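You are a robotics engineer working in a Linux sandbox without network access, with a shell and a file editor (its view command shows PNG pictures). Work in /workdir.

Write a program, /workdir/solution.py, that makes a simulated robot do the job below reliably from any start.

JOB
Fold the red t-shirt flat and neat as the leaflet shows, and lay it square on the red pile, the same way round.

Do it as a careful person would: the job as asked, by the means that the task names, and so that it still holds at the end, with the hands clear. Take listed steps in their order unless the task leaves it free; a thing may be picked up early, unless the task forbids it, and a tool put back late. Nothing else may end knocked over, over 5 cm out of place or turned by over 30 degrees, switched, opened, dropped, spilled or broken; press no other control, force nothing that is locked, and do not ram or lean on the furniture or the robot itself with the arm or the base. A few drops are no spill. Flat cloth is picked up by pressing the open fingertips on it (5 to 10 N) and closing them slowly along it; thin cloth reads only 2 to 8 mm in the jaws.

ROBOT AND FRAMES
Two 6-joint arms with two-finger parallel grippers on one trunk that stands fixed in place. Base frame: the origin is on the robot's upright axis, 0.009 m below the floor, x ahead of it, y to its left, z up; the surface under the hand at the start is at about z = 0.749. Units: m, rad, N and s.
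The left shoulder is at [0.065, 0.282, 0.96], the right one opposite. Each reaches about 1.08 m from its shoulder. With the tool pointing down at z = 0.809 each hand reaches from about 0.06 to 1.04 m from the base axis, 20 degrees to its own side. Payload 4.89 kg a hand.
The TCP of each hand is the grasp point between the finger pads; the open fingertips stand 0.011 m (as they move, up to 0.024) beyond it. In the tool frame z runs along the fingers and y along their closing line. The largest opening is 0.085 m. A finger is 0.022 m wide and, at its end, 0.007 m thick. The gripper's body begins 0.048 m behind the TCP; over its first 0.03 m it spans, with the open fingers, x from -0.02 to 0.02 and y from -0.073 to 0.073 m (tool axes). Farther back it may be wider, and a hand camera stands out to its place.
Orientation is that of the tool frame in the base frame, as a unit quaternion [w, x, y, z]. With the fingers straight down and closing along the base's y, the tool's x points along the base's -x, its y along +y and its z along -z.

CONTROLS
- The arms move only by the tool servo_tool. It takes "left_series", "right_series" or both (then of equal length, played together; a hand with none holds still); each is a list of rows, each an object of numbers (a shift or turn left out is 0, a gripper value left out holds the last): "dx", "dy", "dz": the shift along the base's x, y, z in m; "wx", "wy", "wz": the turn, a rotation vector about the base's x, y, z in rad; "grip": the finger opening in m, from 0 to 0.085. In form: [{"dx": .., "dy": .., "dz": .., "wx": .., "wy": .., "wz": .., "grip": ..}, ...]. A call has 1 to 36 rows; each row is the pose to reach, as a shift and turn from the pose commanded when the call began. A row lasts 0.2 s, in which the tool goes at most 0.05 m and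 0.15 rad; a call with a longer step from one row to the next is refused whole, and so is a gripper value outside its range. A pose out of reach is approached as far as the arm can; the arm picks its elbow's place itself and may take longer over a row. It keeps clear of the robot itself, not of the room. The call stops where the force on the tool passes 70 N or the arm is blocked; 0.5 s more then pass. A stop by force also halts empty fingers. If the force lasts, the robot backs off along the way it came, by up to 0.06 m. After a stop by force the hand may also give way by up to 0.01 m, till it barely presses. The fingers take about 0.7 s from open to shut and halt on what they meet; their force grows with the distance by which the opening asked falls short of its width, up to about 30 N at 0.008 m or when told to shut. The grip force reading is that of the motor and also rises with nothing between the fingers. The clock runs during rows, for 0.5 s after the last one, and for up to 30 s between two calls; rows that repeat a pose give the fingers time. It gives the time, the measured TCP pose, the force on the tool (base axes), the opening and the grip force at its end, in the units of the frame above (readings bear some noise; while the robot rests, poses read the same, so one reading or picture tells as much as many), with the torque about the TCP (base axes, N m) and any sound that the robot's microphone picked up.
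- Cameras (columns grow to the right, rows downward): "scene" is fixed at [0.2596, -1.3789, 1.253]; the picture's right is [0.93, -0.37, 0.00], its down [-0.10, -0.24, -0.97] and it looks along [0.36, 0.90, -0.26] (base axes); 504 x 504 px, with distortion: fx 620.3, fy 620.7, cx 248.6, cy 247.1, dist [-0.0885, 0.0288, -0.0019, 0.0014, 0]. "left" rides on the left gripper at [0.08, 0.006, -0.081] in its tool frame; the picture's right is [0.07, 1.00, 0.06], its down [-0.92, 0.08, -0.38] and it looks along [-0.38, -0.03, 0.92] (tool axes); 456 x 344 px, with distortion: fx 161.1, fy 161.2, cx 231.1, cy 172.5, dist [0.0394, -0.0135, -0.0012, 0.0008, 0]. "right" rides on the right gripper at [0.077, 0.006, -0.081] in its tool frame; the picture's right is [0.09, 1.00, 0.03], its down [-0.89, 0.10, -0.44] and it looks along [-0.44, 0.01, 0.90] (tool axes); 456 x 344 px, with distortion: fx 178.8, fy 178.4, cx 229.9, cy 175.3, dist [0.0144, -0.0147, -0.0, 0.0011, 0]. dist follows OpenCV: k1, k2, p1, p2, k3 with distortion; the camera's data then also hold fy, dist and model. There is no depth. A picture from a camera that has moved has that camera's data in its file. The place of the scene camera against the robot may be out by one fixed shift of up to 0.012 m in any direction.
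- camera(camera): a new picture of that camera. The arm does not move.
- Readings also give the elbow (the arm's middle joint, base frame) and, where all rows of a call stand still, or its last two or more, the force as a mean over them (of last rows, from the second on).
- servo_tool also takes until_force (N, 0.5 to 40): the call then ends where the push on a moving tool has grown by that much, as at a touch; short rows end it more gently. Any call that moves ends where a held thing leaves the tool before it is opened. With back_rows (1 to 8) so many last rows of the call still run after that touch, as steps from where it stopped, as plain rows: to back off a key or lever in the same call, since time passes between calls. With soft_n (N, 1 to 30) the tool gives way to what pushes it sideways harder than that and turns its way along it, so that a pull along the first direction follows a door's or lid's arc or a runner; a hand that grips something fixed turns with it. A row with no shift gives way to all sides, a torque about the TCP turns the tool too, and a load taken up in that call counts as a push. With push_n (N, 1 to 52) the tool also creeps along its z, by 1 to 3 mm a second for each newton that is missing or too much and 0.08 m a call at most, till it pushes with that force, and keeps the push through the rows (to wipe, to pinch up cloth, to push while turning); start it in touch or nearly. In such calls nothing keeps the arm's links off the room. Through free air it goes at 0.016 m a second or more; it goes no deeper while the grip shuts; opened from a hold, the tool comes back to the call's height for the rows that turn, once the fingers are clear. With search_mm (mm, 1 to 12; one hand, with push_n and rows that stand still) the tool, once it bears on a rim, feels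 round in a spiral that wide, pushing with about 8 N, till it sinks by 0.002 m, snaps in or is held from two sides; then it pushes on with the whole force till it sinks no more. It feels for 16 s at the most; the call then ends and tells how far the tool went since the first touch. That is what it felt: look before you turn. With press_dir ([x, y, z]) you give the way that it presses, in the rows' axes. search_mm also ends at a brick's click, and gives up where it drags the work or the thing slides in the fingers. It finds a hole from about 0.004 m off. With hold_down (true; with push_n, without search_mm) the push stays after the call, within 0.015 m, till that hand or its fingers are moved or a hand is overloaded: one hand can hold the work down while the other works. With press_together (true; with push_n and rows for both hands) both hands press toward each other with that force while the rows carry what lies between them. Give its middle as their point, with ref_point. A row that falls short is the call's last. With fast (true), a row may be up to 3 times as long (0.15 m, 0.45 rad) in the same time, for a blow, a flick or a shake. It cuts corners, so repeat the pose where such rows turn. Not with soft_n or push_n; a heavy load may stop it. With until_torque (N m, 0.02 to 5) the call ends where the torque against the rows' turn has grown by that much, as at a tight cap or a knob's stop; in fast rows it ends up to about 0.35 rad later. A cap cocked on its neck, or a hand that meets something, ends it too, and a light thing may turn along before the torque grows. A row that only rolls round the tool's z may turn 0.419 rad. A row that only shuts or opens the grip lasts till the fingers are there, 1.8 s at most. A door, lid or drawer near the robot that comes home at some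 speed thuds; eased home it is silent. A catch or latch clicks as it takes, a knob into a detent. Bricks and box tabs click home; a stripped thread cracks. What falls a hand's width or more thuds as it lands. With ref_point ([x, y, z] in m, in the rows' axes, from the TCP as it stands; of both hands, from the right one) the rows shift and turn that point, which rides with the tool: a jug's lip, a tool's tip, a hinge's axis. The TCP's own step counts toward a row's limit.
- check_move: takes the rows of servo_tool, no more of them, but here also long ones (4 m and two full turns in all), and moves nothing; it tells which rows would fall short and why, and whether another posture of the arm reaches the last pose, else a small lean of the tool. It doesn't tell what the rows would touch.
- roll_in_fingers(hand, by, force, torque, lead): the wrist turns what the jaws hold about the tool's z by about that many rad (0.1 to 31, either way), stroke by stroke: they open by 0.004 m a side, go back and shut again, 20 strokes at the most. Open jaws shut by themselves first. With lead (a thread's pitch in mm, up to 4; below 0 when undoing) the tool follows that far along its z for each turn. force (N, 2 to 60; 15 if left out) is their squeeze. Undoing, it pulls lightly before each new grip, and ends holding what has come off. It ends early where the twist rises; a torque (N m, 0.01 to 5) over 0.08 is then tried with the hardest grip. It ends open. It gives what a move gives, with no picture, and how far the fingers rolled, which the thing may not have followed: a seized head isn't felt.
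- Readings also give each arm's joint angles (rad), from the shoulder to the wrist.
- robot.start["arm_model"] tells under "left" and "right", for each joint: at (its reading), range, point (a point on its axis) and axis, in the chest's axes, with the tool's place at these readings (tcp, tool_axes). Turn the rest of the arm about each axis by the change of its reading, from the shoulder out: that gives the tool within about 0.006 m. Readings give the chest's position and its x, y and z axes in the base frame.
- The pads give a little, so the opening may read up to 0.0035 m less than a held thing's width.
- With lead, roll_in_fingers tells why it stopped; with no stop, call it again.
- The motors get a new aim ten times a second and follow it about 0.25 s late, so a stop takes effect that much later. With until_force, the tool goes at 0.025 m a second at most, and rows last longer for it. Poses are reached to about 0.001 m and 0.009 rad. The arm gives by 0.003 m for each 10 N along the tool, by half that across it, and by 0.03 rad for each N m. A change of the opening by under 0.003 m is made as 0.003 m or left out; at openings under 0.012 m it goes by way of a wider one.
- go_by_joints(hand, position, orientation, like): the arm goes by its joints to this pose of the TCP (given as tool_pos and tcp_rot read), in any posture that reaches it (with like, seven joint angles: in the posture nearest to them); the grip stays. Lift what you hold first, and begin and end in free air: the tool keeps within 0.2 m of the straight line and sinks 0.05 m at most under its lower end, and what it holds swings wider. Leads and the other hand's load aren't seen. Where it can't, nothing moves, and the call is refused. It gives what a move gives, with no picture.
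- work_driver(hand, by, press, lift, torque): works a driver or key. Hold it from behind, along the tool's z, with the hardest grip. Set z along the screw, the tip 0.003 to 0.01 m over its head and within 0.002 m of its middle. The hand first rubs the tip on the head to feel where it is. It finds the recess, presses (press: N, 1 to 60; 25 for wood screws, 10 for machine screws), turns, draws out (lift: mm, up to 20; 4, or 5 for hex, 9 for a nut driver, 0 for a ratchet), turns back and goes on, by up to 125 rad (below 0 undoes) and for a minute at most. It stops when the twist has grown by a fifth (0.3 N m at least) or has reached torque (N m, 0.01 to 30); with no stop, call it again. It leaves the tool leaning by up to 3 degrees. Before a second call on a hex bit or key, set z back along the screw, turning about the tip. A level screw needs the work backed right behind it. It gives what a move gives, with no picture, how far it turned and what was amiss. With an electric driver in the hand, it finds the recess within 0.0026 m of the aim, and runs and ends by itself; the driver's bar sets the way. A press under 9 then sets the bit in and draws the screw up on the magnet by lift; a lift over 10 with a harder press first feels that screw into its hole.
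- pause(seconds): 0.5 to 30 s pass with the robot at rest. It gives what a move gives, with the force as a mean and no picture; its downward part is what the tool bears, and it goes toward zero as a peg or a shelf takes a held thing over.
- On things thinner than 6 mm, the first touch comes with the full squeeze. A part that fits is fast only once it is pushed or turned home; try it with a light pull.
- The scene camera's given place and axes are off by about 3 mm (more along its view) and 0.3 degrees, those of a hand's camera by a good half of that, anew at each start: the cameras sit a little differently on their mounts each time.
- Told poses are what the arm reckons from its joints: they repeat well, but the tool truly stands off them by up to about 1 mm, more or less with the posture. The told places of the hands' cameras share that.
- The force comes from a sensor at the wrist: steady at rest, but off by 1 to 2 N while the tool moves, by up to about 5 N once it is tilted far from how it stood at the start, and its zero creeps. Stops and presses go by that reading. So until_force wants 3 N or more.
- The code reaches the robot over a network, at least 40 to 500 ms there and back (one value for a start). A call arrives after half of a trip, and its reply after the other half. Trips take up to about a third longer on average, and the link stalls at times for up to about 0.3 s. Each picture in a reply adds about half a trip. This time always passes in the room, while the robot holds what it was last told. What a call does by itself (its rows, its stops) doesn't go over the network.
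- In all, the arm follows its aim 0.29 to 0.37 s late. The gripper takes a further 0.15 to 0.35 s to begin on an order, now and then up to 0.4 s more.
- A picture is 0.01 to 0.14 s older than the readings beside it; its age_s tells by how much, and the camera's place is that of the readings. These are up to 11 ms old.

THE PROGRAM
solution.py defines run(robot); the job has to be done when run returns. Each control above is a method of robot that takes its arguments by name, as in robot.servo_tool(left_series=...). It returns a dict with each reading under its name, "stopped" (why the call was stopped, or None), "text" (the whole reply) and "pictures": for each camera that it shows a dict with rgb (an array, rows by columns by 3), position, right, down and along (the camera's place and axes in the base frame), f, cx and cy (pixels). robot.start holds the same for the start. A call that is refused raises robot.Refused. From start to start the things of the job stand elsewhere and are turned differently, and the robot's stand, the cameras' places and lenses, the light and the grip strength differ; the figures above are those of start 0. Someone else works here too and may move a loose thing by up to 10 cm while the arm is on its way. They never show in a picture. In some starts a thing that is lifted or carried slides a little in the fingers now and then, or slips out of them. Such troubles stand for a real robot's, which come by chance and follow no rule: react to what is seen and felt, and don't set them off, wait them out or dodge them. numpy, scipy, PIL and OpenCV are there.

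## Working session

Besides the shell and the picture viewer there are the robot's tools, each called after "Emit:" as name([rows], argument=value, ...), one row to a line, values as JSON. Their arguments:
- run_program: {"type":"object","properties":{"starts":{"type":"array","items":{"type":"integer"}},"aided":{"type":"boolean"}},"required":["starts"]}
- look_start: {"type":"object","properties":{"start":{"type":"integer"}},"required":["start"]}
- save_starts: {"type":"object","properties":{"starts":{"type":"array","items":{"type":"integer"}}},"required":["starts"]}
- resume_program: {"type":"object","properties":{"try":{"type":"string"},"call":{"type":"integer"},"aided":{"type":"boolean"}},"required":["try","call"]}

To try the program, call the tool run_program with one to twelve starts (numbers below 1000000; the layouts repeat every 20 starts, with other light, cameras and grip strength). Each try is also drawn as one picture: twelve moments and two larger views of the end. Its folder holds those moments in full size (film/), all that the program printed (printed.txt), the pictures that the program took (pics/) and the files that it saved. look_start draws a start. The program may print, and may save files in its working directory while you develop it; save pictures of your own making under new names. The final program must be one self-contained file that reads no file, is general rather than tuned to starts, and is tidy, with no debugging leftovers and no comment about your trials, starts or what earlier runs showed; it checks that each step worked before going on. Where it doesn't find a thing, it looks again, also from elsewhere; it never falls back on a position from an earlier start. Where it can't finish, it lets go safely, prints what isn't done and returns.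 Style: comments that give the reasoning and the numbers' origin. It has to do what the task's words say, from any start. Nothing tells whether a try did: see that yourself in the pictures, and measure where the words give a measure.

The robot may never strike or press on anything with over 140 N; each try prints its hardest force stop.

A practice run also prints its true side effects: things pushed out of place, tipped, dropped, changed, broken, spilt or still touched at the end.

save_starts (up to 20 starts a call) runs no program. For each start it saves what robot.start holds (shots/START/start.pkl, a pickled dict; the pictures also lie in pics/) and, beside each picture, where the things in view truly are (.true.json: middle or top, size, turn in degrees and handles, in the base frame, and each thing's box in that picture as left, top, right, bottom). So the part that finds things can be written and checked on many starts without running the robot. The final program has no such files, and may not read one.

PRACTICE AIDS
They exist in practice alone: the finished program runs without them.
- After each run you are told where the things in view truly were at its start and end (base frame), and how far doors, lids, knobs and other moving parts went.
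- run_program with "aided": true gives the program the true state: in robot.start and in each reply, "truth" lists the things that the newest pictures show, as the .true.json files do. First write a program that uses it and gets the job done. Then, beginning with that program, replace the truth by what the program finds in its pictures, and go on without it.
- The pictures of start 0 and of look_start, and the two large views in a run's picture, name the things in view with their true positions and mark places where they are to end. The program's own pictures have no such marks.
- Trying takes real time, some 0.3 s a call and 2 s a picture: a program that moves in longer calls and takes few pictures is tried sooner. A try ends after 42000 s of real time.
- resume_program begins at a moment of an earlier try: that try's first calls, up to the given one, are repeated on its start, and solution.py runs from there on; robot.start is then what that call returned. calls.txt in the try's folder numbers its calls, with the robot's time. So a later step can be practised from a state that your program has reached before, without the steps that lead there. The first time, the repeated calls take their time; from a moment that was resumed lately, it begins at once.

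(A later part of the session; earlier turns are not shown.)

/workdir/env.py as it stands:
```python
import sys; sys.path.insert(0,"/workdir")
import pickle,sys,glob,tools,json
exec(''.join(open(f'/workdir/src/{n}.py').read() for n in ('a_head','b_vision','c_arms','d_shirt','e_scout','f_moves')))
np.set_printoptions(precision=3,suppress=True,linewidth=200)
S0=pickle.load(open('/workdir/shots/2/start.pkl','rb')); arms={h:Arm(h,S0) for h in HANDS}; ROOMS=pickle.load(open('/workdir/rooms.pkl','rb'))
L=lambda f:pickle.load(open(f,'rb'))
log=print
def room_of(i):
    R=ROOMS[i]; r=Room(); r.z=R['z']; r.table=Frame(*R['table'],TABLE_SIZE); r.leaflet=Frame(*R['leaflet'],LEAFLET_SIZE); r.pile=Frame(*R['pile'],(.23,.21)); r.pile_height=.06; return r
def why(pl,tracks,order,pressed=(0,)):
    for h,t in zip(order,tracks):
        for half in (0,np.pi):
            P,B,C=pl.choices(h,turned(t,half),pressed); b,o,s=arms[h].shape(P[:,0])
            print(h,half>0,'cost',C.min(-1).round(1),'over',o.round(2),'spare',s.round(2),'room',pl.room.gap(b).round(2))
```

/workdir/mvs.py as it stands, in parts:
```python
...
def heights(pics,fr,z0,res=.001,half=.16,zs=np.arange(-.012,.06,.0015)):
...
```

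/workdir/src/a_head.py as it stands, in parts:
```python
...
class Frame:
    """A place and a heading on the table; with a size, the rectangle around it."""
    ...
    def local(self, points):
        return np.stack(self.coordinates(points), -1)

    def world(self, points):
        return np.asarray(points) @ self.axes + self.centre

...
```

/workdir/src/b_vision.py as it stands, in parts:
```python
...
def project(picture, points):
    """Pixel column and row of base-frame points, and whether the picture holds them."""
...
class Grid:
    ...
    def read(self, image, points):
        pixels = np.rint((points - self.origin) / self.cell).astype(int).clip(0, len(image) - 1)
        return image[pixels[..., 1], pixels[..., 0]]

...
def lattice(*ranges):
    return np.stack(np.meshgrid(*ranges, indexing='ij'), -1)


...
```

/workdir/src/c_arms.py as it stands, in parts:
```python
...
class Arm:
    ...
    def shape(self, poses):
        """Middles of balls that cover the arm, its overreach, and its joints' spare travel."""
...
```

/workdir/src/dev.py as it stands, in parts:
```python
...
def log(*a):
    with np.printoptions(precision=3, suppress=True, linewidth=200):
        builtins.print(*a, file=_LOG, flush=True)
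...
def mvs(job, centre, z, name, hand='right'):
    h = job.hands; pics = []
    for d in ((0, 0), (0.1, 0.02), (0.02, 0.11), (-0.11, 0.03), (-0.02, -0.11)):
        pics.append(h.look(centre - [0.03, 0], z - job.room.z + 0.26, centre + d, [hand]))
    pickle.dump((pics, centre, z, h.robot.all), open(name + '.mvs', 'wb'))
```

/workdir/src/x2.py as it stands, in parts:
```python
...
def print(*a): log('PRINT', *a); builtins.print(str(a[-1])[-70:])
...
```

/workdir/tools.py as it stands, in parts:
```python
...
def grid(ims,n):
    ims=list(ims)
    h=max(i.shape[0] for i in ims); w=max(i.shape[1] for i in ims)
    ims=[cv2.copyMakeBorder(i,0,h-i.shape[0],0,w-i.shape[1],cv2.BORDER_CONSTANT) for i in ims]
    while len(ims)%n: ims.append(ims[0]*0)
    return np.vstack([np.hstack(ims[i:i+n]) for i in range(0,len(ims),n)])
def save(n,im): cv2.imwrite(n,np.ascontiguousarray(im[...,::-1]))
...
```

Emit:
run_program(starts=[600,601,602,603,604,605,606,607,608,609,39,419])

```text
start 600: the program ran to its end; ended at 389 s after 144 calls; force stops 0; side effects: none; picture: runs/041_start600/film.png
truly, at the start (base frame, m): red t-shirt middle [0.692, 0.063, 0.779], its own corners (two of the hem, then the upper outer ends) [[0.622, 0.102, 0.751], [0.674, 0.038, 0.753], [0.66, -0.017, 0.75], [0.66, 0.163, 0.75]], the middle of its top edge [0.782, 0.015, 0.759], 18% lying open; folded red t-shirt middle [0.683, -0.454, 0.801], turned -109.0 degrees; folded red t-shirt middle [0.683, -0.46, 0.78], turned -108.0 degrees
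truly, at the end (base frame, m): red t-shirt middle [0.676, -0.445, 0.824], its own corners (two of the hem, then the upper outer ends) [[0.815, -0.463, 0.809], [0.766, -0.549, 0.818], [0.633, -0.451, 0.816], [0.689, -0.497, 0.83]], the middle of its top edge [0.783, -0.495, 0.82], 28% lying open; folded red t-shirt middle [0.678, -0.447, 0.801], turned -115.0 degrees; folded red t-shirt middle [0.677, -0.451, 0.78], turned -114.0 degrees; folded red t-shirt middle [0.683, -0.447, 0.759], turned -116.0 degrees
On the pile: the print is 9 mm off, the cloth juts out by 7 mm.
The shirt lies folded on the pile.

start 601: the program ran to its end; ended at 439 s after 147 calls; force stops 0; side effects: none; picture: runs/041_start601/film.png
truly, at the start (base frame, m): red t-shirt middle [0.685, -0.055, 0.762], its own corners (two of the hem, then the upper outer ends) [[0.608, -0.033, 0.734], [0.673, -0.084, 0.736], [0.671, -0.141, 0.733], [0.631, 0.035, 0.733]], the middle of its top edge [0.784, -0.082, 0.741], 18% lying open; folded red t-shirt middle [0.613, -0.433, 0.784], turned -81.0 degrees; folded red t-shirt middle [0.62, -0.434, 0.763], turned -80.0 degrees; folded red t-shirt middle [0.625, -0.427, 0.742], turned -83.0 degrees; shirt leaflet middle [0.971, -0.42, 0.865], turned -81.0 degrees
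truly, at the end (base frame, m): red t-shirt middle [0.607, -0.44, 0.808], its own corners (two of the hem, then the upper outer ends) [[0.725, -0.395, 0.801], [0.74, -0.477, 0.805], [0.626, -0.483, 0.811], [0.624, -0.424, 0.801]], the middle of its top edge [0.723, -0.418, 0.808], 26% lying open; folded red t-shirt middle [0.615, -0.433, 0.784], turned -82.0 degrees; folded red t-shirt middle [0.621, -0.433, 0.763], turned -81.0 degrees; folded red t-shirt middle [0.625, -0.427, 0.742], turned -83.0 degrees
On the pile: the print is 7 mm off, the cloth juts out by -1 mm.
The shirt lies folded on the pile.

start 602: the program ran to its end; ended at 305 s after 127 calls; force stops 0; side effects: none; picture: runs/041_start602/film.png
truly, at the start (base frame, m): red t-shirt middle [0.557, 0.053, 0.773], its own corners (two of the hem, then the upper outer ends) [[0.477, 0.062, 0.745], [0.55, 0.023, 0.747], [0.557, -0.034, 0.744], [0.489, 0.133, 0.744]], the middle of its top edge [0.658, 0.042, 0.752], 18% lying open; shirt leaflet middle [0.795, -0.409, 0.876], turned -91.0 degrees; folded red t-shirt middle [0.499, -0.547, 0.795], turned -99.0 degrees; folded red t-shirt middle [0.501, -0.56, 0.774], turned -98.0 degrees; folded red t-shirt middle [0.507, -0.556, 0.753], turned -100.0 degrees
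truly, at the end (base frame, m): red t-shirt middle [0.492, -0.548, 0.819], its own corners (two of the hem, then the upper outer ends) [[0.634, -0.517, 0.814], [0.606, -0.609, 0.815], [0.531, -0.521, 0.82], [0.524, -0.59, 0.823]], the middle of its top edge [0.607, -0.57, 0.818], 27% lying open; folded red t-shirt middle [0.499, -0.547, 0.795], turned -99.0 degrees; folded red t-shirt middle [0.501, -0.56, 0.774], turned -98.0 degrees; folded red t-shirt middle [0.507, -0.556, 0.753], turned -100.0 degrees
On the pile: the print is 3 mm off, the cloth juts out by 3 mm.
The shirt lies folded on the pile.

start 603: the program ran to its end; ended at 334 s after 126 calls; force stops 0; side effects: none; picture: runs/041_start603/film.png
truly, at the start (base frame, m): red t-shirt middle [0.663, 0.012, 0.771], its own corners (two of the hem, then the upper outer ends) [[0.59, 0.046, 0.742], [0.646, -0.014, 0.745], [0.635, -0.07, 0.742], [0.624, 0.11, 0.742]], the middle of its top edge [0.755, -0.03, 0.75], 18% lying open; folded red t-shirt middle [0.618, -0.466, 0.793], turned -78.0 degrees; shirt leaflet middle [0.913, -0.425, 0.874], turned -87.0 degrees; folded red t-shirt middle [0.624, -0.466, 0.772], turned -77.0 degrees; folded red t-shirt middle [0.629, -0.459, 0.751], turned -80.0 degrees
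truly, at the end (base frame, m): red t-shirt middle [0.611, -0.47, 0.817], its own corners (two of the hem, then the upper outer ends) [[0.72, -0.407, 0.81], [0.716, -0.503, 0.822], [0.643, -0.459, 0.816], [0.663, -0.494, 0.828]], the middle of its top edge [0.731, -0.447, 0.807], 27% lying open; folded red t-shirt middle [0.618, -0.466, 0.793], turned -78.0 degrees; folded red t-shirt middle [0.624, -0.467, 0.772], turned -77.0 degrees; folded red t-shirt middle [0.629, -0.459, 0.751], turned -80.0 degrees
On the pile: the print is 10 mm off, the cloth juts out by 5 mm.
The shirt lies folded on the pile.

start 604: the program ran to its end; ended at 354 s after 145 calls; force stops 0; side effects: none; picture: runs/041_start604/film.png
truly, at the start (base frame, m): red t-shirt middle [0.583, -0.032, 0.768], its own corners (two of the hem, then the upper outer ends) [[0.506, -0.01, 0.739], [0.571, -0.06, 0.742], [0.569, -0.117, 0.739], [0.529, 0.059, 0.739]], the middle of its top edge [0.682, -0.058, 0.747], 17% lying open; folded red t-shirt middle [0.522, -0.444, 0.789], turned -60.0 degrees; folded red t-shirt middle [0.528, -0.449, 0.769], turned -59.0 degrees; folded red t-shirt middle [0.53, -0.441, 0.748], turned -62.0 degrees; shirt leaflet middle [0.858, -0.415, 0.87], turned -83.0 degrees
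truly, at the end (base frame, m): red t-shirt middle [0.504, -0.449, 0.814], its own corners (two of the hem, then the upper outer ends) [[0.582, -0.33, 0.808], [0.608, -0.432, 0.811], [0.502, -0.406, 0.819], [0.561, -0.468, 0.821]], the middle of its top edge [0.61, -0.387, 0.804], 27% lying open; folded red t-shirt middle [0.522, -0.444, 0.789], turned -60.0 degrees; folded red t-shirt middle [0.528, -0.449, 0.769], turned -59.0 degrees; folded red t-shirt middle [0.53, -0.441, 0.748], turned -62.0 degrees
a hand has missed some layers of the crease
On the pile: the print is 3 mm off, the cloth juts out by 6 mm.
The shirt lies folded on the pile.

start 605: the program ran to its end; ended at 318 s after 127 calls; force stops 0; side effects: none; picture: runs/041_start605/film.png
truly, at the start (base frame, m): red t-shirt middle [0.678, 0.024, 0.766], its own corners (two of the hem, then the upper outer ends) [[0.6, 0.046, 0.738], [0.666, -0.004, 0.74], [0.665, -0.061, 0.737], [0.624, 0.114, 0.737]], the middle of its top edge [0.777, -0.002, 0.746], 18% lying open; folded red t-shirt middle [0.621, -0.402, 0.788], turned -122.0 degrees; folded red t-shirt middle [0.62, -0.405, 0.767], turned -121.0 degrees; folded red t-shirt middle [0.628, -0.403, 0.747], turned -123.0 degrees
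truly, at the end (base frame, m): red t-shirt middle [0.622, -0.394, 0.812], its own corners (two of the hem, then the upper outer ends) [[0.764, -0.396, 0.802], [0.674, -0.491, 0.816], [0.634, -0.395, 0.808], [0.634, -0.439, 0.818]], the middle of its top edge [0.73, -0.457, 0.796], 28% lying open; folded red t-shirt middle [0.621, -0.402, 0.788], turned -122.0 degrees; folded red t-shirt middle [0.62, -0.405, 0.767], turned -121.0 degrees; folded red t-shirt middle [0.628, -0.403, 0.747], turned -123.0 degrees
On the pile: the print is 18 mm off, the cloth juts out by 12 mm.
The shirt lies folded on the pile.

start 606: the program ran to its end; ended at 337 s after 127 calls; force stops 0; side effects: none; picture: runs/041_start606/film.png
truly, at the start (base frame, m): red t-shirt middle [0.69, -0.044, 0.768], its own corners (two of the hem, then the upper outer ends) [[0.629, 0.009, 0.74], [0.667, -0.065, 0.742], [0.641, -0.116, 0.739], [0.679, 0.061, 0.739]], the middle of its top edge [0.768, -0.109, 0.747], 18% lying open; folded red t-shirt middle [0.602, -0.466, 0.79], turned -103.0 degrees; folded red t-shirt middle [0.603, -0.481, 0.769], turned -102.0 degrees; folded red t-shirt middle [0.61, -0.477, 0.748], turned -104.0 degrees; shirt leaflet middle [0.925, -0.469, 0.871], turned -90.0 degrees
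truly, at the end (base frame, m): red t-shirt middle [0.593, -0.463, 0.813], its own corners (two of the hem, then the upper outer ends) [[0.74, -0.442, 0.809], [0.704, -0.535, 0.808], [0.58, -0.445, 0.809], [0.606, -0.495, 0.807]], the middle of its top edge [0.702, -0.497, 0.81], 27% lying open; folded red t-shirt middle [0.602, -0.466, 0.79], turned -103.0 degrees; folded red t-shirt middle [0.603, -0.481, 0.769], turned -102.0 degrees; folded red t-shirt middle [0.61, -0.477, 0.748], turned -104.0 degrees
On the pile: the print is 4 mm off, the cloth juts out by 3 mm.
The shirt lies folded on the pile.

start 607: the program ran to its end; ended at 457 s after 158 calls; force stops 0; side effects: none; picture: runs/041_start607/film.png
truly, at the start (base frame, m): red t-shirt middle [0.853, -0.213, 0.764], its own corners (two of the hem, then the upper outer ends) [[0.82, -0.14, 0.736], [0.824, -0.223, 0.739], [0.779, -0.258, 0.735], [0.887, -0.114, 0.735]], the middle of its top edge [0.896, -0.306, 0.744], 18% lying open; folded red t-shirt middle [0.529, -0.576, 0.786], turned -113.0 degrees; folded red t-shirt middle [0.533, -0.582, 0.765], turned -112.0 degrees; folded red t-shirt middle [0.542, -0.577, 0.745], turned -115.0 degrees
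truly, at the end (base frame, m): red t-shirt middle [0.526, -0.567, 0.813], its own corners (two of the hem, then the upper outer ends) [[0.647, -0.551, 0.798], [0.562, -0.664, 0.818], [0.559, -0.61, 0.811], [0.593, -0.596, 0.801]], the middle of its top edge [0.622, -0.64, 0.794], 28% lying open; folded red t-shirt middle [0.522, -0.567, 0.786], turned -120.0 degrees; folded red t-shirt middle [0.527, -0.572, 0.765], turned -119.0 degrees; folded red t-shirt middle [0.538, -0.562, 0.745], turned -121.0 degrees
On the pile: the print is 24 mm off, the cloth juts out by 10 mm.
The shirt lies folded on the pile.

start 608: the program ran to its end; ended at 429 s after 156 calls; force stops 0; side effects: none; picture: runs/041_start608/film.png
truly, at the start (base frame, m): red t-shirt middle [0.624, 0.07, 0.762], its own corners (two of the hem, then the upper outer ends) [[0.544, 0.059, 0.733], [0.625, 0.039, 0.736], [0.646, -0.014, 0.733], [0.539, 0.131, 0.733]], the middle of its top edge [0.725, 0.085, 0.741], 18% lying open; folded red t-shirt middle [0.632, -0.452, 0.784], turned -72.0 degrees; folded red t-shirt middle [0.639, -0.453, 0.763], turned -71.0 degrees; folded red t-shirt middle [0.643, -0.444, 0.742], turned -74.0 degrees; shirt leaflet middle [0.913, -0.302, 0.864], turned -91.0 degrees
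truly, at the end (base frame, m): red t-shirt middle [0.62, -0.45, 0.809], its own corners (two of the hem, then the upper outer ends) [[0.713, -0.354, 0.805], [0.729, -0.464, 0.806], [0.674, -0.448, 0.825], [0.629, -0.414, 0.801]], the middle of its top edge [0.733, -0.434, 0.796], 26% lying open; folded red t-shirt middle [0.62, -0.447, 0.784], turned -79.0 degrees; folded red t-shirt middle [0.627, -0.447, 0.763], turned -78.0 degrees; folded red t-shirt middle [0.63, -0.439, 0.742], turned -80.0 degrees
On the pile: the print is 19 mm off, the cloth juts out by 1 mm.
The shirt lies folded on the pile.

start 609: the program ran to its end; ended at 366 s after 140 calls; force stops 0; side effects: none; picture: runs/041_start609/film.png
truly, at the start (base frame, m): red t-shirt middle [0.675, -0.092, 0.764], its own corners (two of the hem, then the upper outer ends) [[0.609, -0.046, 0.735], [0.655, -0.115, 0.738], [0.634, -0.168, 0.735], [0.654, 0.011, 0.735]], the middle of its top edge [0.76, -0.15, 0.743], 18% lying open; folded red t-shirt middle [0.549, -0.517, 0.786], turned -108.0 degrees; folded red t-shirt middle [0.549, -0.532, 0.765], turned -107.0 degrees; folded red t-shirt middle [0.556, -0.526, 0.744], turned -110.0 degrees
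truly, at the end (base frame, m): red t-shirt middle [0.531, -0.513, 0.81], its own corners (two of the hem, then the upper outer ends) [[0.653, -0.546, 0.798], [0.603, -0.601, 0.808], [0.56, -0.494, 0.811], [0.541, -0.563, 0.805]], the middle of its top edge [0.643, -0.565, 0.799], 27% lying open; folded red t-shirt middle [0.541, -0.511, 0.786], turned -114.0 degrees; folded red t-shirt middle [0.54, -0.522, 0.765], turned -113.0 degrees; folded red t-shirt middle [0.55, -0.513, 0.744], turned -115.0 degrees
On the pile: the print is 9 mm off, the cloth juts out by 5 mm.
The shirt lies folded on the pile.

start 39: the program ran to its end; ended at 536 s after 191 calls; force stops 0; side effects: none; picture: runs/041_start39/film.png
truly, at the start (base frame, m): red t-shirt middle [0.674, -0.035, 0.762], its own corners (two of the hem, then the upper outer ends) [[0.615, 0.019, 0.734], [0.65, -0.055, 0.736], [0.623, -0.105, 0.733], [0.667, 0.069, 0.733]], the middle of its top edge [0.75, -0.104, 0.741], 18% lying open; folded red t-shirt middle [0.585, -0.587, 0.784], turned -76.0 degrees; folded red t-shirt middle [0.59, -0.591, 0.763], turned -75.0 degrees; folded red t-shirt middle [0.595, -0.582, 0.742], turned -78.0 degrees
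truly, at the end (base frame, m): red t-shirt middle [0.586, -0.572, 0.81], its own corners (two of the hem, then the upper outer ends) [[0.706, -0.507, 0.798], [0.696, -0.602, 0.81], [0.62, -0.552, 0.799], [0.619, -0.602, 0.822]], the middle of its top edge [0.705, -0.548, 0.808], 27% lying open; folded red t-shirt middle [0.595, -0.577, 0.784], turned -83.0 degrees; folded red t-shirt middle [0.601, -0.578, 0.763], turned -81.0 degrees; folded red t-shirt middle [0.606, -0.57, 0.742], turned -84.0 degrees
On the pile: the print is 6 mm off, the cloth juts out by 9 mm.
The shirt lies folded on the pile.

start 419: the program ran to its end; ended at 535 s after 187 calls; force stops 0; side effects: none; picture: runs/041_start419/film.png
truly, at the start (base frame, m): red t-shirt middle [0.982, 0.033, 0.779], its own corners (two of the hem, then the upper outer ends) [[0.923, 0.088, 0.751], [0.959, 0.013, 0.754], [0.932, -0.037, 0.751], [0.975, 0.138, 0.751]], the middle of its top edge [1.058, -0.035, 0.759], 18% lying open; folded red t-shirt middle [0.893, -0.518, 0.801], turned -76.0 degrees; folded red t-shirt middle [0.899, -0.523, 0.78], turned -75.0 degrees; folded red t-shirt middle [0.903, -0.513, 0.76], turned -78.0 degrees
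truly, at the end (base frame, m): red t-shirt middle [0.878, -0.511, 0.827], its own corners (two of the hem, then the upper outer ends) [[0.989, -0.419, 0.812], [0.988, -0.528, 0.82], [0.913, -0.491, 0.842], [0.924, -0.501, 0.835]], the middle of its top edge [0.997, -0.492, 0.812], 26% lying open
On the pile: the print is 16 mm off, the cloth juts out by 13 mm.
The shirt lies folded on the pile.
```

```bash
cd /workdir; cat endnum.py; python3 endnum.py 'runs/041_*/end.mvs'; cat ends.py; python3 ends.py 'runs/041_*/end.mvs'
```

```text
exec(open('/workdir/off.py').read())
import re
for f in sorted(sum((glob.glob(g) for g in sys.argv[1:]),[])):
    pics,c,z,T=L(f); P=[t for t in T if t['name'].startswith('folded')]
    if not P: continue
    P=max(P,key=lambda t:t['centre'][2]); F=Frame(P['centre'][:2],np.radians(P['yaw']+90)); t=[t for t in T if t['name']=='red t-shirt'][0]
    mm=lambda v:str(np.rint(np.array(v)*1000).astype(int).tolist()).replace(' ','')
    lg=open(f[:-7]+'log.txt').read(); w=re.findall(r'w(0\.\d+)',[l for l in lg.split('\n') if '] put_on_pile' in l][-1])
    print(f[5:-8].replace('_start','/'),'est',mm(F.local(c)),'mid',mm(F.local(np.array(t['centre']))),'neck',mm(F.local(np.array(t['neck']))),'hem',mm(F.local(np.array(t['own_corners'][:2]))),'top',mm(t['top_z']-P['foot_top_z'][1]),w)
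print(t); print(P)
"""ends.py 'glob of .mvs' : colour + height in the true pile frame"""
import sys; A=sys.argv[1:]; sys.argv=sys.argv[:1]; __name__='x'
exec(open('/workdir/mvs.py').read())
ims=[]
for g in A:
  for f in sorted(glob.glob(g)):
    T=L(f)[3]; p=max((t for t in T if t['name'].startswith('folded')),key=lambda t:t['centre'][2]); fr=Frame(p['centre'][:2],np.radians(p['yaw']+90))
    ims.append(render(f,fr)); t=[t for t in T if t['name']=='red t-shirt'][0]; print('    own',(fr.local(np.array(t['own_corners']+[t['neck']]))*1000).round().astype(int).tolist(),'ztop err',round(1000*(L(f)[2]-p['foot_top_z'][1])))
tools.save('v/a.png',tools.grid(ims,min(len(ims),6)))Traceback (most recent call last):
  File "/workdir/endnum.py", line 10, in <module>
    print(t); print(P)
          ^
NameError: name 't' is not defined. Did you mean: 'T'?
Traceback (most recent call last):
  File "/workdir/ends.py", line 7, in <module>
    T=L(f)[3]; p=max((t for t in T if t['name'].startswith('folded')),key=lambda t:t['centre'][2]); fr=Frame(p['centre'][:2],np.radians(p['yaw']+90))
                 ~~~^^^^^^^^^^^^^^^^^^^^^^^^^^^^^^^^^^^^^^^^^^^^^^^^^^^^^^^^^^^^^^^^^^^^^^^^^^^^^^
ValueError: max() iterable argument is empty
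```

View /workdir/v/a.png

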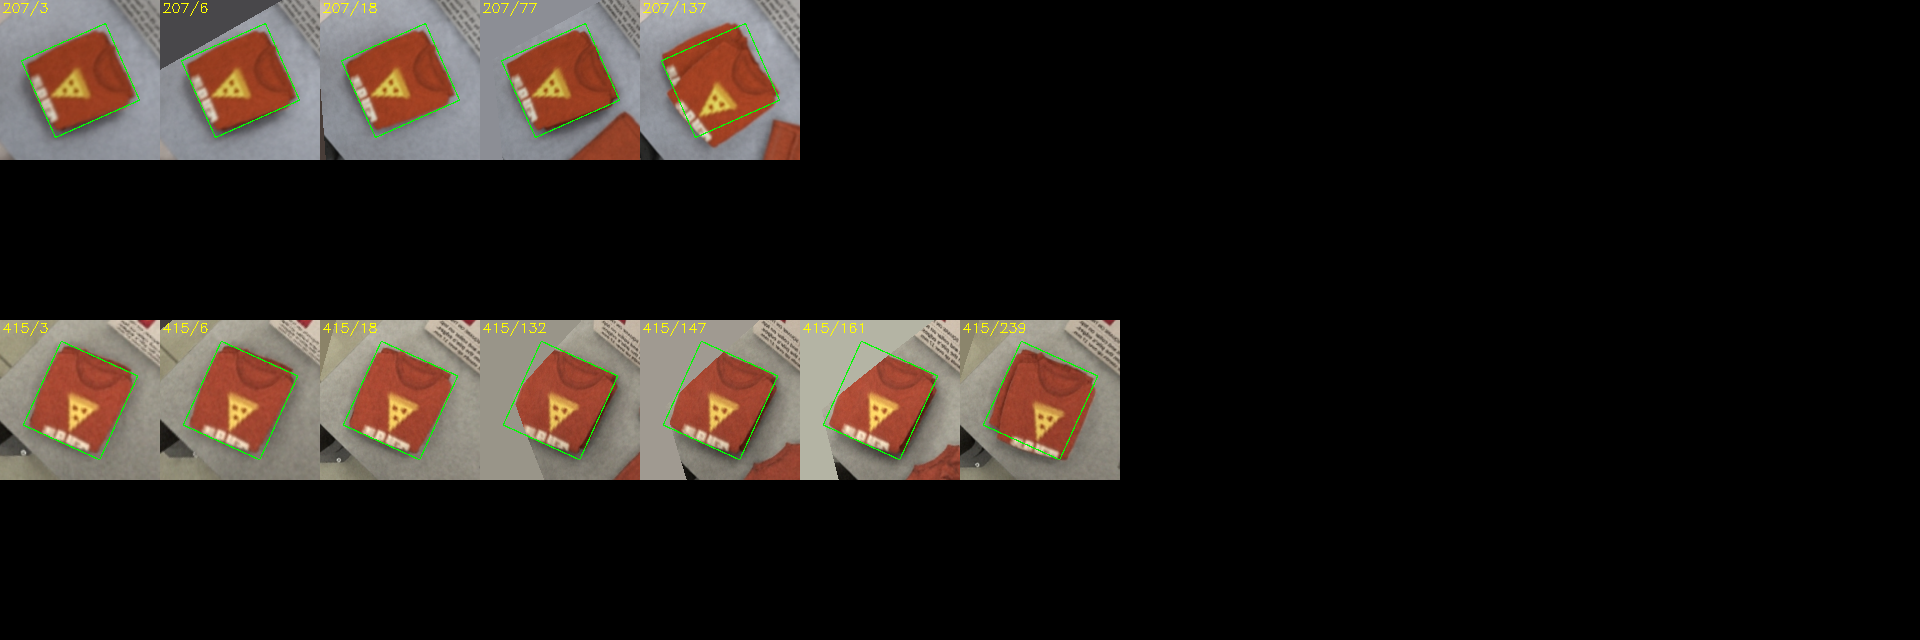

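```bash
cd /workdir && cat mvs.py edges.py; ls runs/041_start600 runs/041_start600/film
```

```text
"""mvs.py file:x,y,angle ..."""
exec(open('/workdir/env.py').read())
def heights(pics,fr,z0,res=.001,half=.16,zs=np.arange(-.012,.06,.0015)):
    s=np.arange(half,-half,-res); xy=fr.world(lattice(s,s)); vol=[]; cols=[]; reds=[]
    for dz in zs:
        ims=[];ms=[];cs=[]
        for p in pics:
            u,v,sh=project(p,np.dstack([xy,np.full(xy.shape[:2],z0+dz)])); u=u.astype('f4'); v=v.astype('f4')
            c=cv2.remap(p['rgb'].astype('f4'),u,v,cv2.INTER_CUBIC); sh&=cv2.remap(p['hidden'],u,v,cv2.INTER_NEAREST)==0
            g=np.log(np.maximum(c,0).sum(-1)+20); g=cv2.GaussianBlur(g,(0,0),1.0)-cv2.GaussianBlur(g,(0,0),3.5); g/=np.sqrt(cv2.GaussianBlur(g*g,(0,0),4)+1e-5)
            ims.append(g*sh); ms.append(sh); cs.append(c*sh[...,None])
        ims=np.array(ims); n=np.sum(ms,0); vol.append(cv2.GaussianBlur(((ims.sum(0)**2-(ims**2).sum(0))/np.maximum(n*(n-1),1)).astype('f4'),(0,0),4.5))
        cols.append(np.sum(cs,0)/np.maximum(n,1)[...,None]); reds.append(ndimage.binary_fill_holes(np.all([((c[...,0]-c[...,1])/(c[...,0]+c[...,1]+2)>.22)|~m for c,m in zip(cs,ms)],0)))
    vol=np.array(vol); k=vol.argmax(0); k=cv2.medianBlur(k.astype('u1'),7)
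    col=np.take_along_axis(np.array(cols),k[None,...,None].astype(int),0)[0]; ok=np.take_along_axis(np.array(reds),k[None].astype(int),0)[0]&(vol.max(0)>.2)
    return zs[k],col,ok
def render(f,fr):
    pics,c,z,truth=L(f); H,col,ok=heights(pics,fr,z)
    hm=cv2.applyColorMap(np.clip(H/.05*255,0,255).astype('u1'),cv2.COLORMAP_JET)[...,::-1]*ok[...,None]; out=[]
    for im in (np.clip(col,0,255).astype('u1'),hm.astype('u1')):
        im=np.ascontiguousarray(im); cv2.rectangle(im,(160-107,160-122),(160+107,160+122),(255,255,255),1); out.append(im)
    inner=ok.copy(); inner[:50]=inner[275:]=False; inner[:,:62]=inner[:,258:]=False
    t=[t for t in truth if t['name']=='red t-shirt']
    print(f,'height pct 5/50/90/99',(np.percentile(H[inner],[5,50,90,99])*1000).round(),*([round((t[0]['top_z']-z)*1000),(fr.local(np.array(t[0]['corners']))*1000).round().astype(int).tolist()] if t else []))
    cv2.putText(out[0],f.split('/',1)[1].replace('_start','/'),(3,14),0,.5,(255,255,0),1)
    return np.vstack(out)
if __name__=='__main__':
    ims=[]
    for a in sys.argv[1:]:
        if ':' in a: f,q=a.split(':'); q=eval(q); fr=Frame(q[:2],np.radians(q[2]))
        else: f=a
        ims.append(render(f,fr))
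    tools.save('v/a.png',tools.grid(ims,min(len(ims),6)))
"""views from above the side edges, in the true pile frame"""
exec(open('/workdir/off.py').read())
rows=[]
for f in sorted(sum((glob.glob(g) for g in sys.argv[1:]),[])):
    pics,c,z,T=L(f); P=[t for t in T if t['name'].startswith('folded')]
    r=find_pile(pics[0],z+.02,c); P=max(P,key=lambda t:t['centre'][2]) if P else None
    F=Frame(P['centre'][:2],np.radians(P['yaw']+90)) if P else r[0]
    g=np.arange(.16,-.16,-.001); q=F.world(lattice(g,g)); halves=[]
    for side in (1,-1):
        p=max(pics,key=lambda p:side*F.local(np.array(p['position']))[1]); u,v,_=project(p,np.dstack([q,np.full(q.shape[:2],z+.012)]))
        im=cv2.remap(p['rgb'],u.astype('f4'),v.astype('f4'),cv2.INTER_CUBIC); halves.append(im[:,:160] if side>0 else im[:,160:])
    im=np.hstack(halves).copy(); cv2.rectangle(im,(160-107,160-122),(160+107,160+122),(255,255,255)); cv2.putText(im,f[5:-4].replace('_start','/'),(3,14),0,.5,(255,255,0)); rows.append(im)
tools.save('v/a.png',tools.grid(rows,5))
runs/041_start600:
calls.txt
end.mvs
film
film.png
log.txt
pics
pk
printed.txt
room.pkl
solution.py

runs/041_start600/film:
00_0s.png
01_18s.png
02_37s.png
03_70s.png
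04_89s.png
05_142s.png
06_174s.png
07_207s.png
08_245s.png
09_292s.png
10_347s.png
11_389s.png
```

```bash
cd /workdir && cat > truth_end.txt <<'EOF'
041 600 0.678 -0.447 0.801 -115  0.676 -0.445 0.824  0.815 -0.463 0.809  0.766 -0.549 0.818  0.783 -0.495 0.82
041 601 0.615 -0.433 0.784 -82  0.607 -0.44 0.808  0.725 -0.395 0.801  0.74 -0.477 0.805  0.723 -0.418 0.808
041 602 0.499 -0.547 0.795 -99  0.492 -0.548 0.819  0.634 -0.517 0.814  0.606 -0.609 0.815  0.607 -0.57 0.818
041 603 0.618 -0.466 0.793 -78  0.611 -0.47 0.817  0.72 -0.407 0.81  0.716 -0.503 0.822  0.731 -0.447 0.807
041 604 0.522 -0.444 0.789 -60  0.504 -0.449 0.814  0.582 -0.33 0.808  0.608 -0.432 0.811  0.61 -0.387 0.804
041 605 0.621 -0.402 0.788 -122  0.622 -0.394 0.812  0.764 -0.396 0.802  0.674 -0.491 0.816  0.73 -0.457 0.796
041 606 0.602 -0.466 0.79 -103  0.593 -0.463 0.813  0.74 -0.442 0.809  0.704 -0.535 0.808  0.702 -0.497 0.81
041 607 0.522 -0.567 0.786 -120  0.526 -0.567 0.813  0.647 -0.551 0.798  0.562 -0.664 0.818  0.622 -0.64 0.794
041 608 0.62 -0.447 0.784 -79  0.62 -0.45 0.809  0.713 -0.354 0.805  0.729 -0.464 0.806  0.733 -0.434 0.796
041 609 0.541 -0.511 0.786 -114  0.531 -0.513 0.81  0.653 -0.546 0.798  0.603 -0.601 0.808  0.643 -0.565 0.799
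041 39 0.595 -0.577 0.784 -83  0.586 -0.572 0.81  0.706 -0.507 0.798  0.696 -0.602 0.81  0.705 -0.548 0.808
EOF
cat > ends2.py <<'EOF'
"""ends2.py RUN [starts]: edge views + heights in the true pile frame (from truth_end.txt)"""
import sys; A=sys.argv[1:]; sys.argv=sys.argv[:1]; __name__='x'
exec(open('/workdir/mvs.py').read())
mm=lambda v:str(np.rint(np.array(v)*1000).astype(int).tolist()).replace(' ','')
ims=[]
for l in open('/workdir/truth_end.txt'):
    w=l.split()
    if w[0]!=A[0] or A[1:] and w[1] not in A[1:]: continue
    v=np.array(w[2:],float); F=Frame(v[:2],np.radians(v[3]+90)); P=v[4:].reshape(-1,3); Q=np.c_[F.local(P),P[:,2]-v[2]-.0105]
    pics,c,z,T=L(f'/workdir/runs/{w[0]}_start{w[1]}/end.mvs'); H,col,ok=heights(pics,F,z)
    inner=ok.copy(); inner[:50]=inner[275:]=False; inner[:,:62]=inner[:,258:]=False
    print(w[1],'est',mm(F.local(c)),'mid',mm(Q[0]),'hem',mm(Q[1:3]),'neck',mm(Q[3]),'H5/50/90/99',mm(np.percentile(H[inner],[5,50,90,99])))
    g=np.arange(.16,-.16,-.001); q=F.world(lattice(g,g)); halves=[]
    for side in (1,-1):
        p=max(pics,key=lambda p:side*F.local(np.array(p['position']))[1]); u,vv,_=project(p,np.dstack([q,np.full(q.shape[:2],z+.015)]))
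        im=cv2.remap(p['rgb'],u.astype('f4'),vv.astype('f4'),cv2.INTER_CUBIC); halves.append(im[:,:160] if side>0 else im[:,160:])
    out=[np.hstack(halves).copy(),np.ascontiguousarray(cv2.applyColorMap(np.clip(H/.05*255,0,255).astype('u1'),cv2.COLORMAP_JET)[...,::-1]*ok[...,None]).astype('u1')]
    for im in out: cv2.rectangle(im,(160-107,160-122),(160+107,160+122),(255,255,255))
    cv2.putText(out[0],w[1],(3,14),0,.5,(255,255,0)); ims.append(np.vstack(out))
tools.save('v/a.png',tools.grid(ims,min(len(ims),6)))
EOF
python3 ends2.py 041
```

```text
600 est [6,4] mid [-3,1,12] hem [[131,43,-2],[123,-55,6]] neck [115,1,8] H5/50/90/99 [16,27,34,37]
601 est [-4,-3] mid [-9,-6,14] hem [[114,22,7],[118,-61,11]] neck [109,0,14] H5/50/90/99 [13,25,31,36]
602 est [1,0] mid [-7,-2,13] hem [[129,51,8],[115,-44,9]] neck [110,-6,12] H5/50/90/99 [19,28,34,37]
603 est [-3,-3] mid [-8,-2,13] hem [[112,37,7],[88,-57,18]] neck [114,-5,4] H5/50/90/99 [19,28,36,40]
604 est [-4,0] mid [-18,5,14] hem [[109,69,9],[80,-33,12]] neck [105,5,5] H5/50/90/99 [16,30,36,39]
605 est [-1,3] mid [-3,7,14] hem [[118,81,4],[92,-47,17]] neck [122,11,-2] H5/50/90/99 [13,25,34,40]
606 est [-3,-1] mid [-9,1,12] hem [[129,54,9],[115,-44,8]] neck [104,-8,10] H5/50/90/99 [19,30,34,39]
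607 est [3,7] mid [3,2,16] hem [[100,76,2],[83,-64,21]] neck [123,-13,-2] H5/50/90/99 [18,31,40,46]
608 est [3,4] mid [-1,-3,15] hem [[109,74,11],[104,-37,12]] neck [113,-9,2] H5/50/90/99 [21,30,37,40]
609 est [-1,-6] mid [-8,-6,14] hem [[117,14,2],[93,-57,12]] neck [115,-8,3] H5/50/90/99 [15,30,33,34]
39 est [-2,8] mid [-8,6,16] hem [[119,56,4],[97,-37,16]] neck [113,15,14] H5/50/90/99 [21,28,37,42]
```

View /workdir/v/a.png

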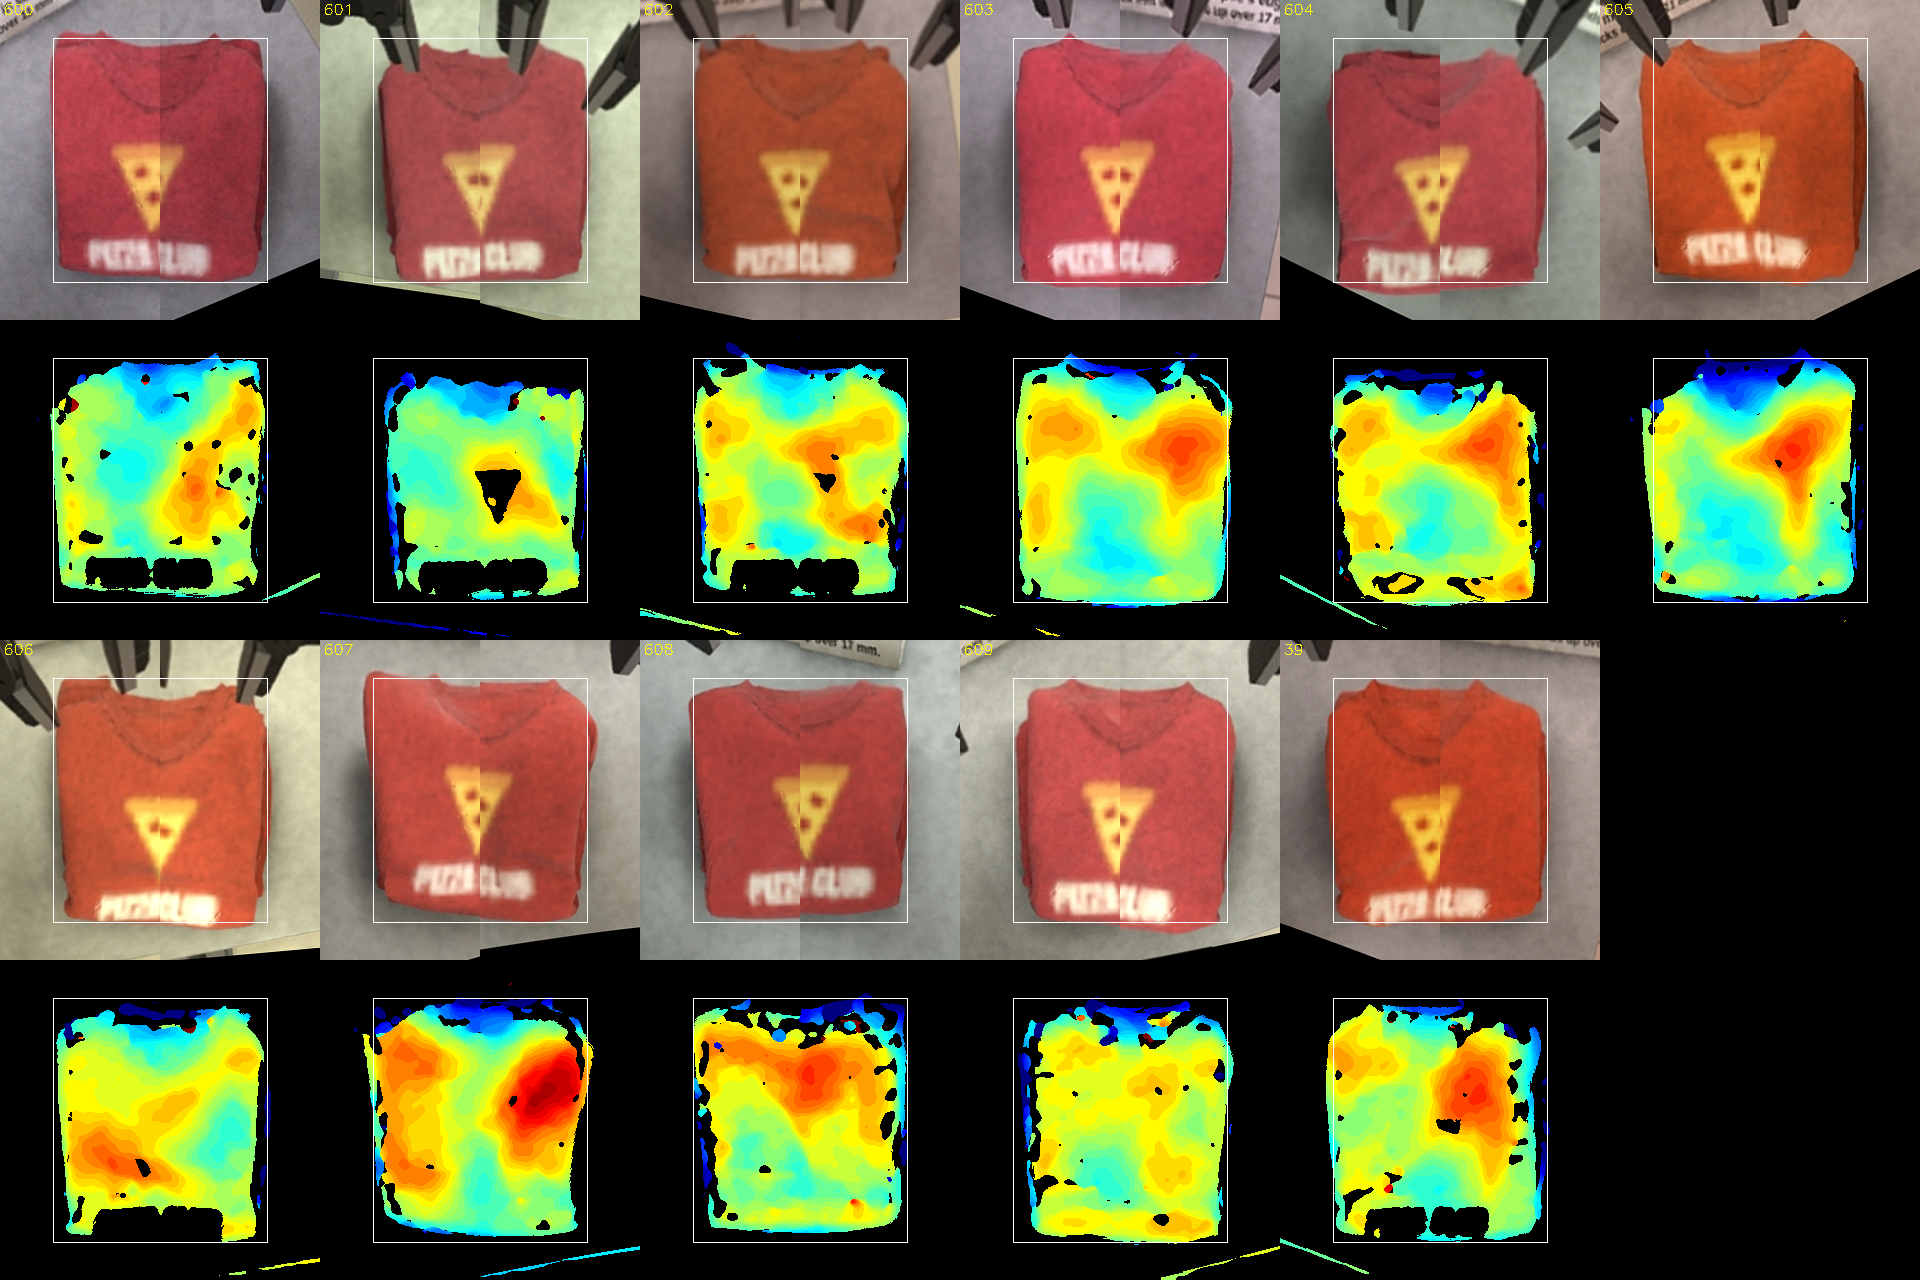

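```bash
cd /workdir && grep -h "Trying again\|Not done" runs/0[2-4]*/log.txt | sed -E 's/[0-9.]+/N/g' | cut -c1-120 | sort | uniq -c | sort -rn | head -30; grep -l "held thing left\|no cloth" runs/*/log.txt | tr '\n' ' '; python3 - <<'EOF'
import glob,re,ast,numpy as np
n=0
for f in sorted(glob.glob('/workdir/runs/*/log.txt')):
    last=None; touched=False; any_=False
    for l in open(f):
        if ' truth ' in l and l.startswith('#'):
            try: c=np.array(ast.literal_eval(re.search(r'\[\[.*?\]\]',l).group(0)))
            except Exception: continue
            any_=True
            if last is not None and not touched and c.shape==last.shape and np.linalg.norm(c-last,axis=1).min()>.008: print(f,l[:8],np.linalg.norm(c-last,axis=1).round(3))
            last=c; touched=False
        elif l.startswith('#') and ' feel ' not in l: touched=True
    n+=any_
print(n,'logs with truth')
EOF
```

```text
     22 PRINT Trying again: stopped in row N (left hand): the arm was blocked (forearm on something outside); the commanded pose
     20 PRINT Trying again: stopped in row N (left hand): the arm was blocked (arm near the other arm); the commanded pose is no
     14 PRINT Trying again: a hand fell short by N m
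      8 PRINT Trying again: the shirt is no longer where it was seen
      8 PRINT Trying again: a hand has missed some layers of the crease
      7 PRINT Not done: folding the shirt and laying it on the pile (time)N
      5 PRINT Trying again: stopped in row N (left hand): the arm was blocked; the commanded pose is now the measured one
      5 PRINT Not done time
      4 PRINT Trying again: no clear way for the hands
      2 PRINT Trying again: stopped in row N (left hand): the held thing left the tool; the commanded pose is now the measured o
      2 PRINT Trying again: an edge of the shirt is not where it should be
      2 PRINT Not done: folding the shirt and laying it on the pile (fails)N
      2 PRINT Not done the pile could not be pushed back to its place
      1 PRINT Trying again: the fingertips met nothing
      1 PRINT Trying again: the arms cannot reach for the next step
      1 PRINT Trying again: stopped in row N (right hand): the held thing left the tool; the commanded pose is now the measured 
      1 PRINT Trying again: a hand has no cloth in it
      1 PRINT Not done: taking the hands away (stopped in row N (left hand): the arm was blocked (forearm on something outside);
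      1 PRINT Not done: taking the hands away (stopped in row N (left hand): the arm was blocked (arm near the other arm); the c
      1 PRINT Not done: putting the pile back (stopped in row N (right hand): the held thing left the tool; the commanded pose i
      1 PRINT Not done: putting the pile back (it took too many steps)N
      1 PRINT Not done: laying down what was held (stopped in row N (left hand): the arm was blocked (forearm on something outsi
      1 PRINT Not done: laying down what was held (stopped in row N (left hand): the arm was blocked (arm near the other arm); t
      1 PRINT Not done: folding the shirt and laying it on the pile (the pile is out of reach for two hands)N
runs/008_start102/log.txt runs/008_start2/log.txt runs/025_start212/log.txt runs/027_start305/log.txt runs/028_start207/log.txt runs/040_start207/log.txt runs/040_start415/log.txt /workdir/runs/016_start122/log.txt #13   tr [0.027 0.022 0.021 0.019]
/workdir/runs/016_start122/log.txt #14   tr [0.015 0.011 0.01  0.009]
/workdir/runs/025_start212/log.txt #34   tr [0.051 0.092 0.083 0.011]
70 logs with truth
```

```bash
cd /workdir && for s in 600 601 602 603 604 605 606 607 608 609 39 419; do echo $s $(grep '>>' runs/041_start$s/log.txt | cut -d' ' -f2 | cut -c1-9) ; grep "^toe" runs/041_start$s/log.txt | tail -1;  grep "^fit" runs/041_start$s/log.txt | awk '{printf "%s ", $4}'; echo; grep '\] put_on_pile' runs/041_start$s/log.txt | grep -o ' w0[.0-9]*' | tr -d '\n'; echo; done
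```

```text
600 shake_out lay_by_he fold_side fold_side fold_hem put_on_pi push_home push_home push_home
toe 2.0 [[0, 15, 15, 15, 15, 15, 15, 15, 15, 15, 11], [4, 19, 7, 19, 19, 19, 23, 31, 23, 19, 19]]
0.012 0.05 0.017 0.009 0.014 
 w0.006 w0.0071 w0.0053 w0.0071
601 shake_out lay_by_he fold_side fold_side fold_hem bring_wit fold_hem put_on_pi
toe 2.5 [[16, 23, 21, 23, 23, 23, 23, 23, 23, 23, 23], [8, 23, 23, 23, 23, 23, 25, 39, 32, 23, 23]]
0.015 0.079 0.081 0.05 0.011 0.011 0.01 0.022 
 w0.0065 w0.0067 w0.0065 w0.0065
602 shake_out lay_by_he fold_side fold_side fold_hem put_on_pi
toe 4.6 [[0, 15, 15, 15, 15, 15, 15, 15, 15, 15, 13], [32, 39, 53, 47, 47, 47, 49, 51, 52, 50, 47]]
0.014 0.085 0.011 0.051 0.011 0.024 
 w0.0064 w0.0076 w0.0064 w0.0076
603 shake_out lay_by_he fold_side fold_side fold_hem put_on_pi
toe 2.2 [[0, 15, 15, 15, 15, 15, 15, 15, 15, 15, 15], [17, 32, 32, 32, 32, 32, 40, 45, 40, 32, 32]]
0.015 0.049 0.015 0.008 0.019 
 w0.0072 w0.0064 w0.0072 w0.0064
604 shake_out lay_by_he fold_side fold_side fold_hem put_on_pi put_down put_on_pi
toe 1.9 [[0, 15, 15, 15, 15, 15, 15, 15, 15, 7, -2], [8, 23, -12, 12, 23, 23, 23, 23, 23, 24, 26]]
0.016 0.089 0.009 0.05 0.012 0.016 0.014 
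 w0.0058 w0.0061 w0.0058 w0.0061
605 shake_out lay_by_he fold_side fold_side fold_hem put_on_pi
toe 5.0 [[0, 15, 15, 15, 15, 15, 15, 15, 15, 23, 9], [0, 15, 15, 15, 15, 15, 18, 19, 16, 15, 15]]
0.016 0.079 0.006 0.05 0.013 0.018 
 w0.0065 w0.0065 w0.0047 w0.006
606 shake_out lay_by_he fold_side fold_side fold_hem put_on_pi
toe 3.5 [[0, 15, 15, 15, 15, 15, 15, 15, 15, 15, 25], [23, 38, 38, 38, 38, 38, 48, 43, 41, 41, 38]]
0.013 0.085 0.01 0.05 0.011 0.015 
 w0.0067 w0.0072 w0.0067 w0.0072
607 shake_out lay_by_he fold_side fold_side fold_hem bring_wit fold_hem put_on_pi bring_wit push_home push_home push_home
toe 11.7 [[32, 51, 49, 39, 39, 39, 39, 39, 39, 48, 57], [-10, -19, -25, -6, -4, 9, 26, 28, 24, 21, 21]]
0.012 0.079 0.077 0.005 0.031 0.079 0.009 0.014 0.024 
 w0.0044 w0.0072 w0.004 w0.0068 w0.0036 w0.0068
608 shake_out lay_by_he fold_side fold_side fold_hem bring_wit fold_hem put_on_pi push_home push_home
toe 3.9 [[0, 4, 4, 15, 15, 15, 15, 15, 15, 15, 15], [24, 31, 31, 31, 31, 31, 31, 31, 31, 31, 31]]
0.01 0.011 0.049 0.009 0.01 0.014 
 w0.0074 w0.0066 w0.007 w0.0066
609 shake_out lay_by_he fold_side fold_side fold_hem put_on_pi push_home push_home
toe 2.8 [[0, 15, 15, 15, 15, 15, 15, 15, 15, 25, 35], [14, 29, 29, 29, 29, 29, 33, 38, 33, 29, 29]]
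0.016 0.082 0.007 0.05 0.01 0.02 
 w0.0065 w0.0073 w0.0052 w0.0073
39 shake_out lay_by_he fold_side fold_side fold_hem put_on_pi push_home push_home push_home push_home push_home push_home push_home push_home push_home push_home push_home push_home
toe 2.1 [[0, 15, 15, 15, 15, 15, 15, 15, 15, 15, 15], [18, 33, 33, 33, 33, 33, 33, 42, 33, 33, 41]]
0.012 0.05 0.016 0.008 0.02 
 w0.0053 w0.0061 w0.0053 w0.0057
419 shake_out lay_by_he fold_side fold_side bring_wit fold_side fold_hem bring_wit fold_hem put_on_pi bring_wit put_on_pi bring_wit push_home push_home push_home
toe 10.9 [[-18, -14, -20, -13, -10, -3, 4, 14, 9, 4, 4], [39, 66, 62, 55, 55, 55, 55, 61, 55, 56, 55]]
0.013 0.075 0.074 0.007 0.042 0.075 0.022 0.031 0.011 0.011 0.023 0.023 
 w0.0064 w0.0068 w0.0064 w0.0064
```

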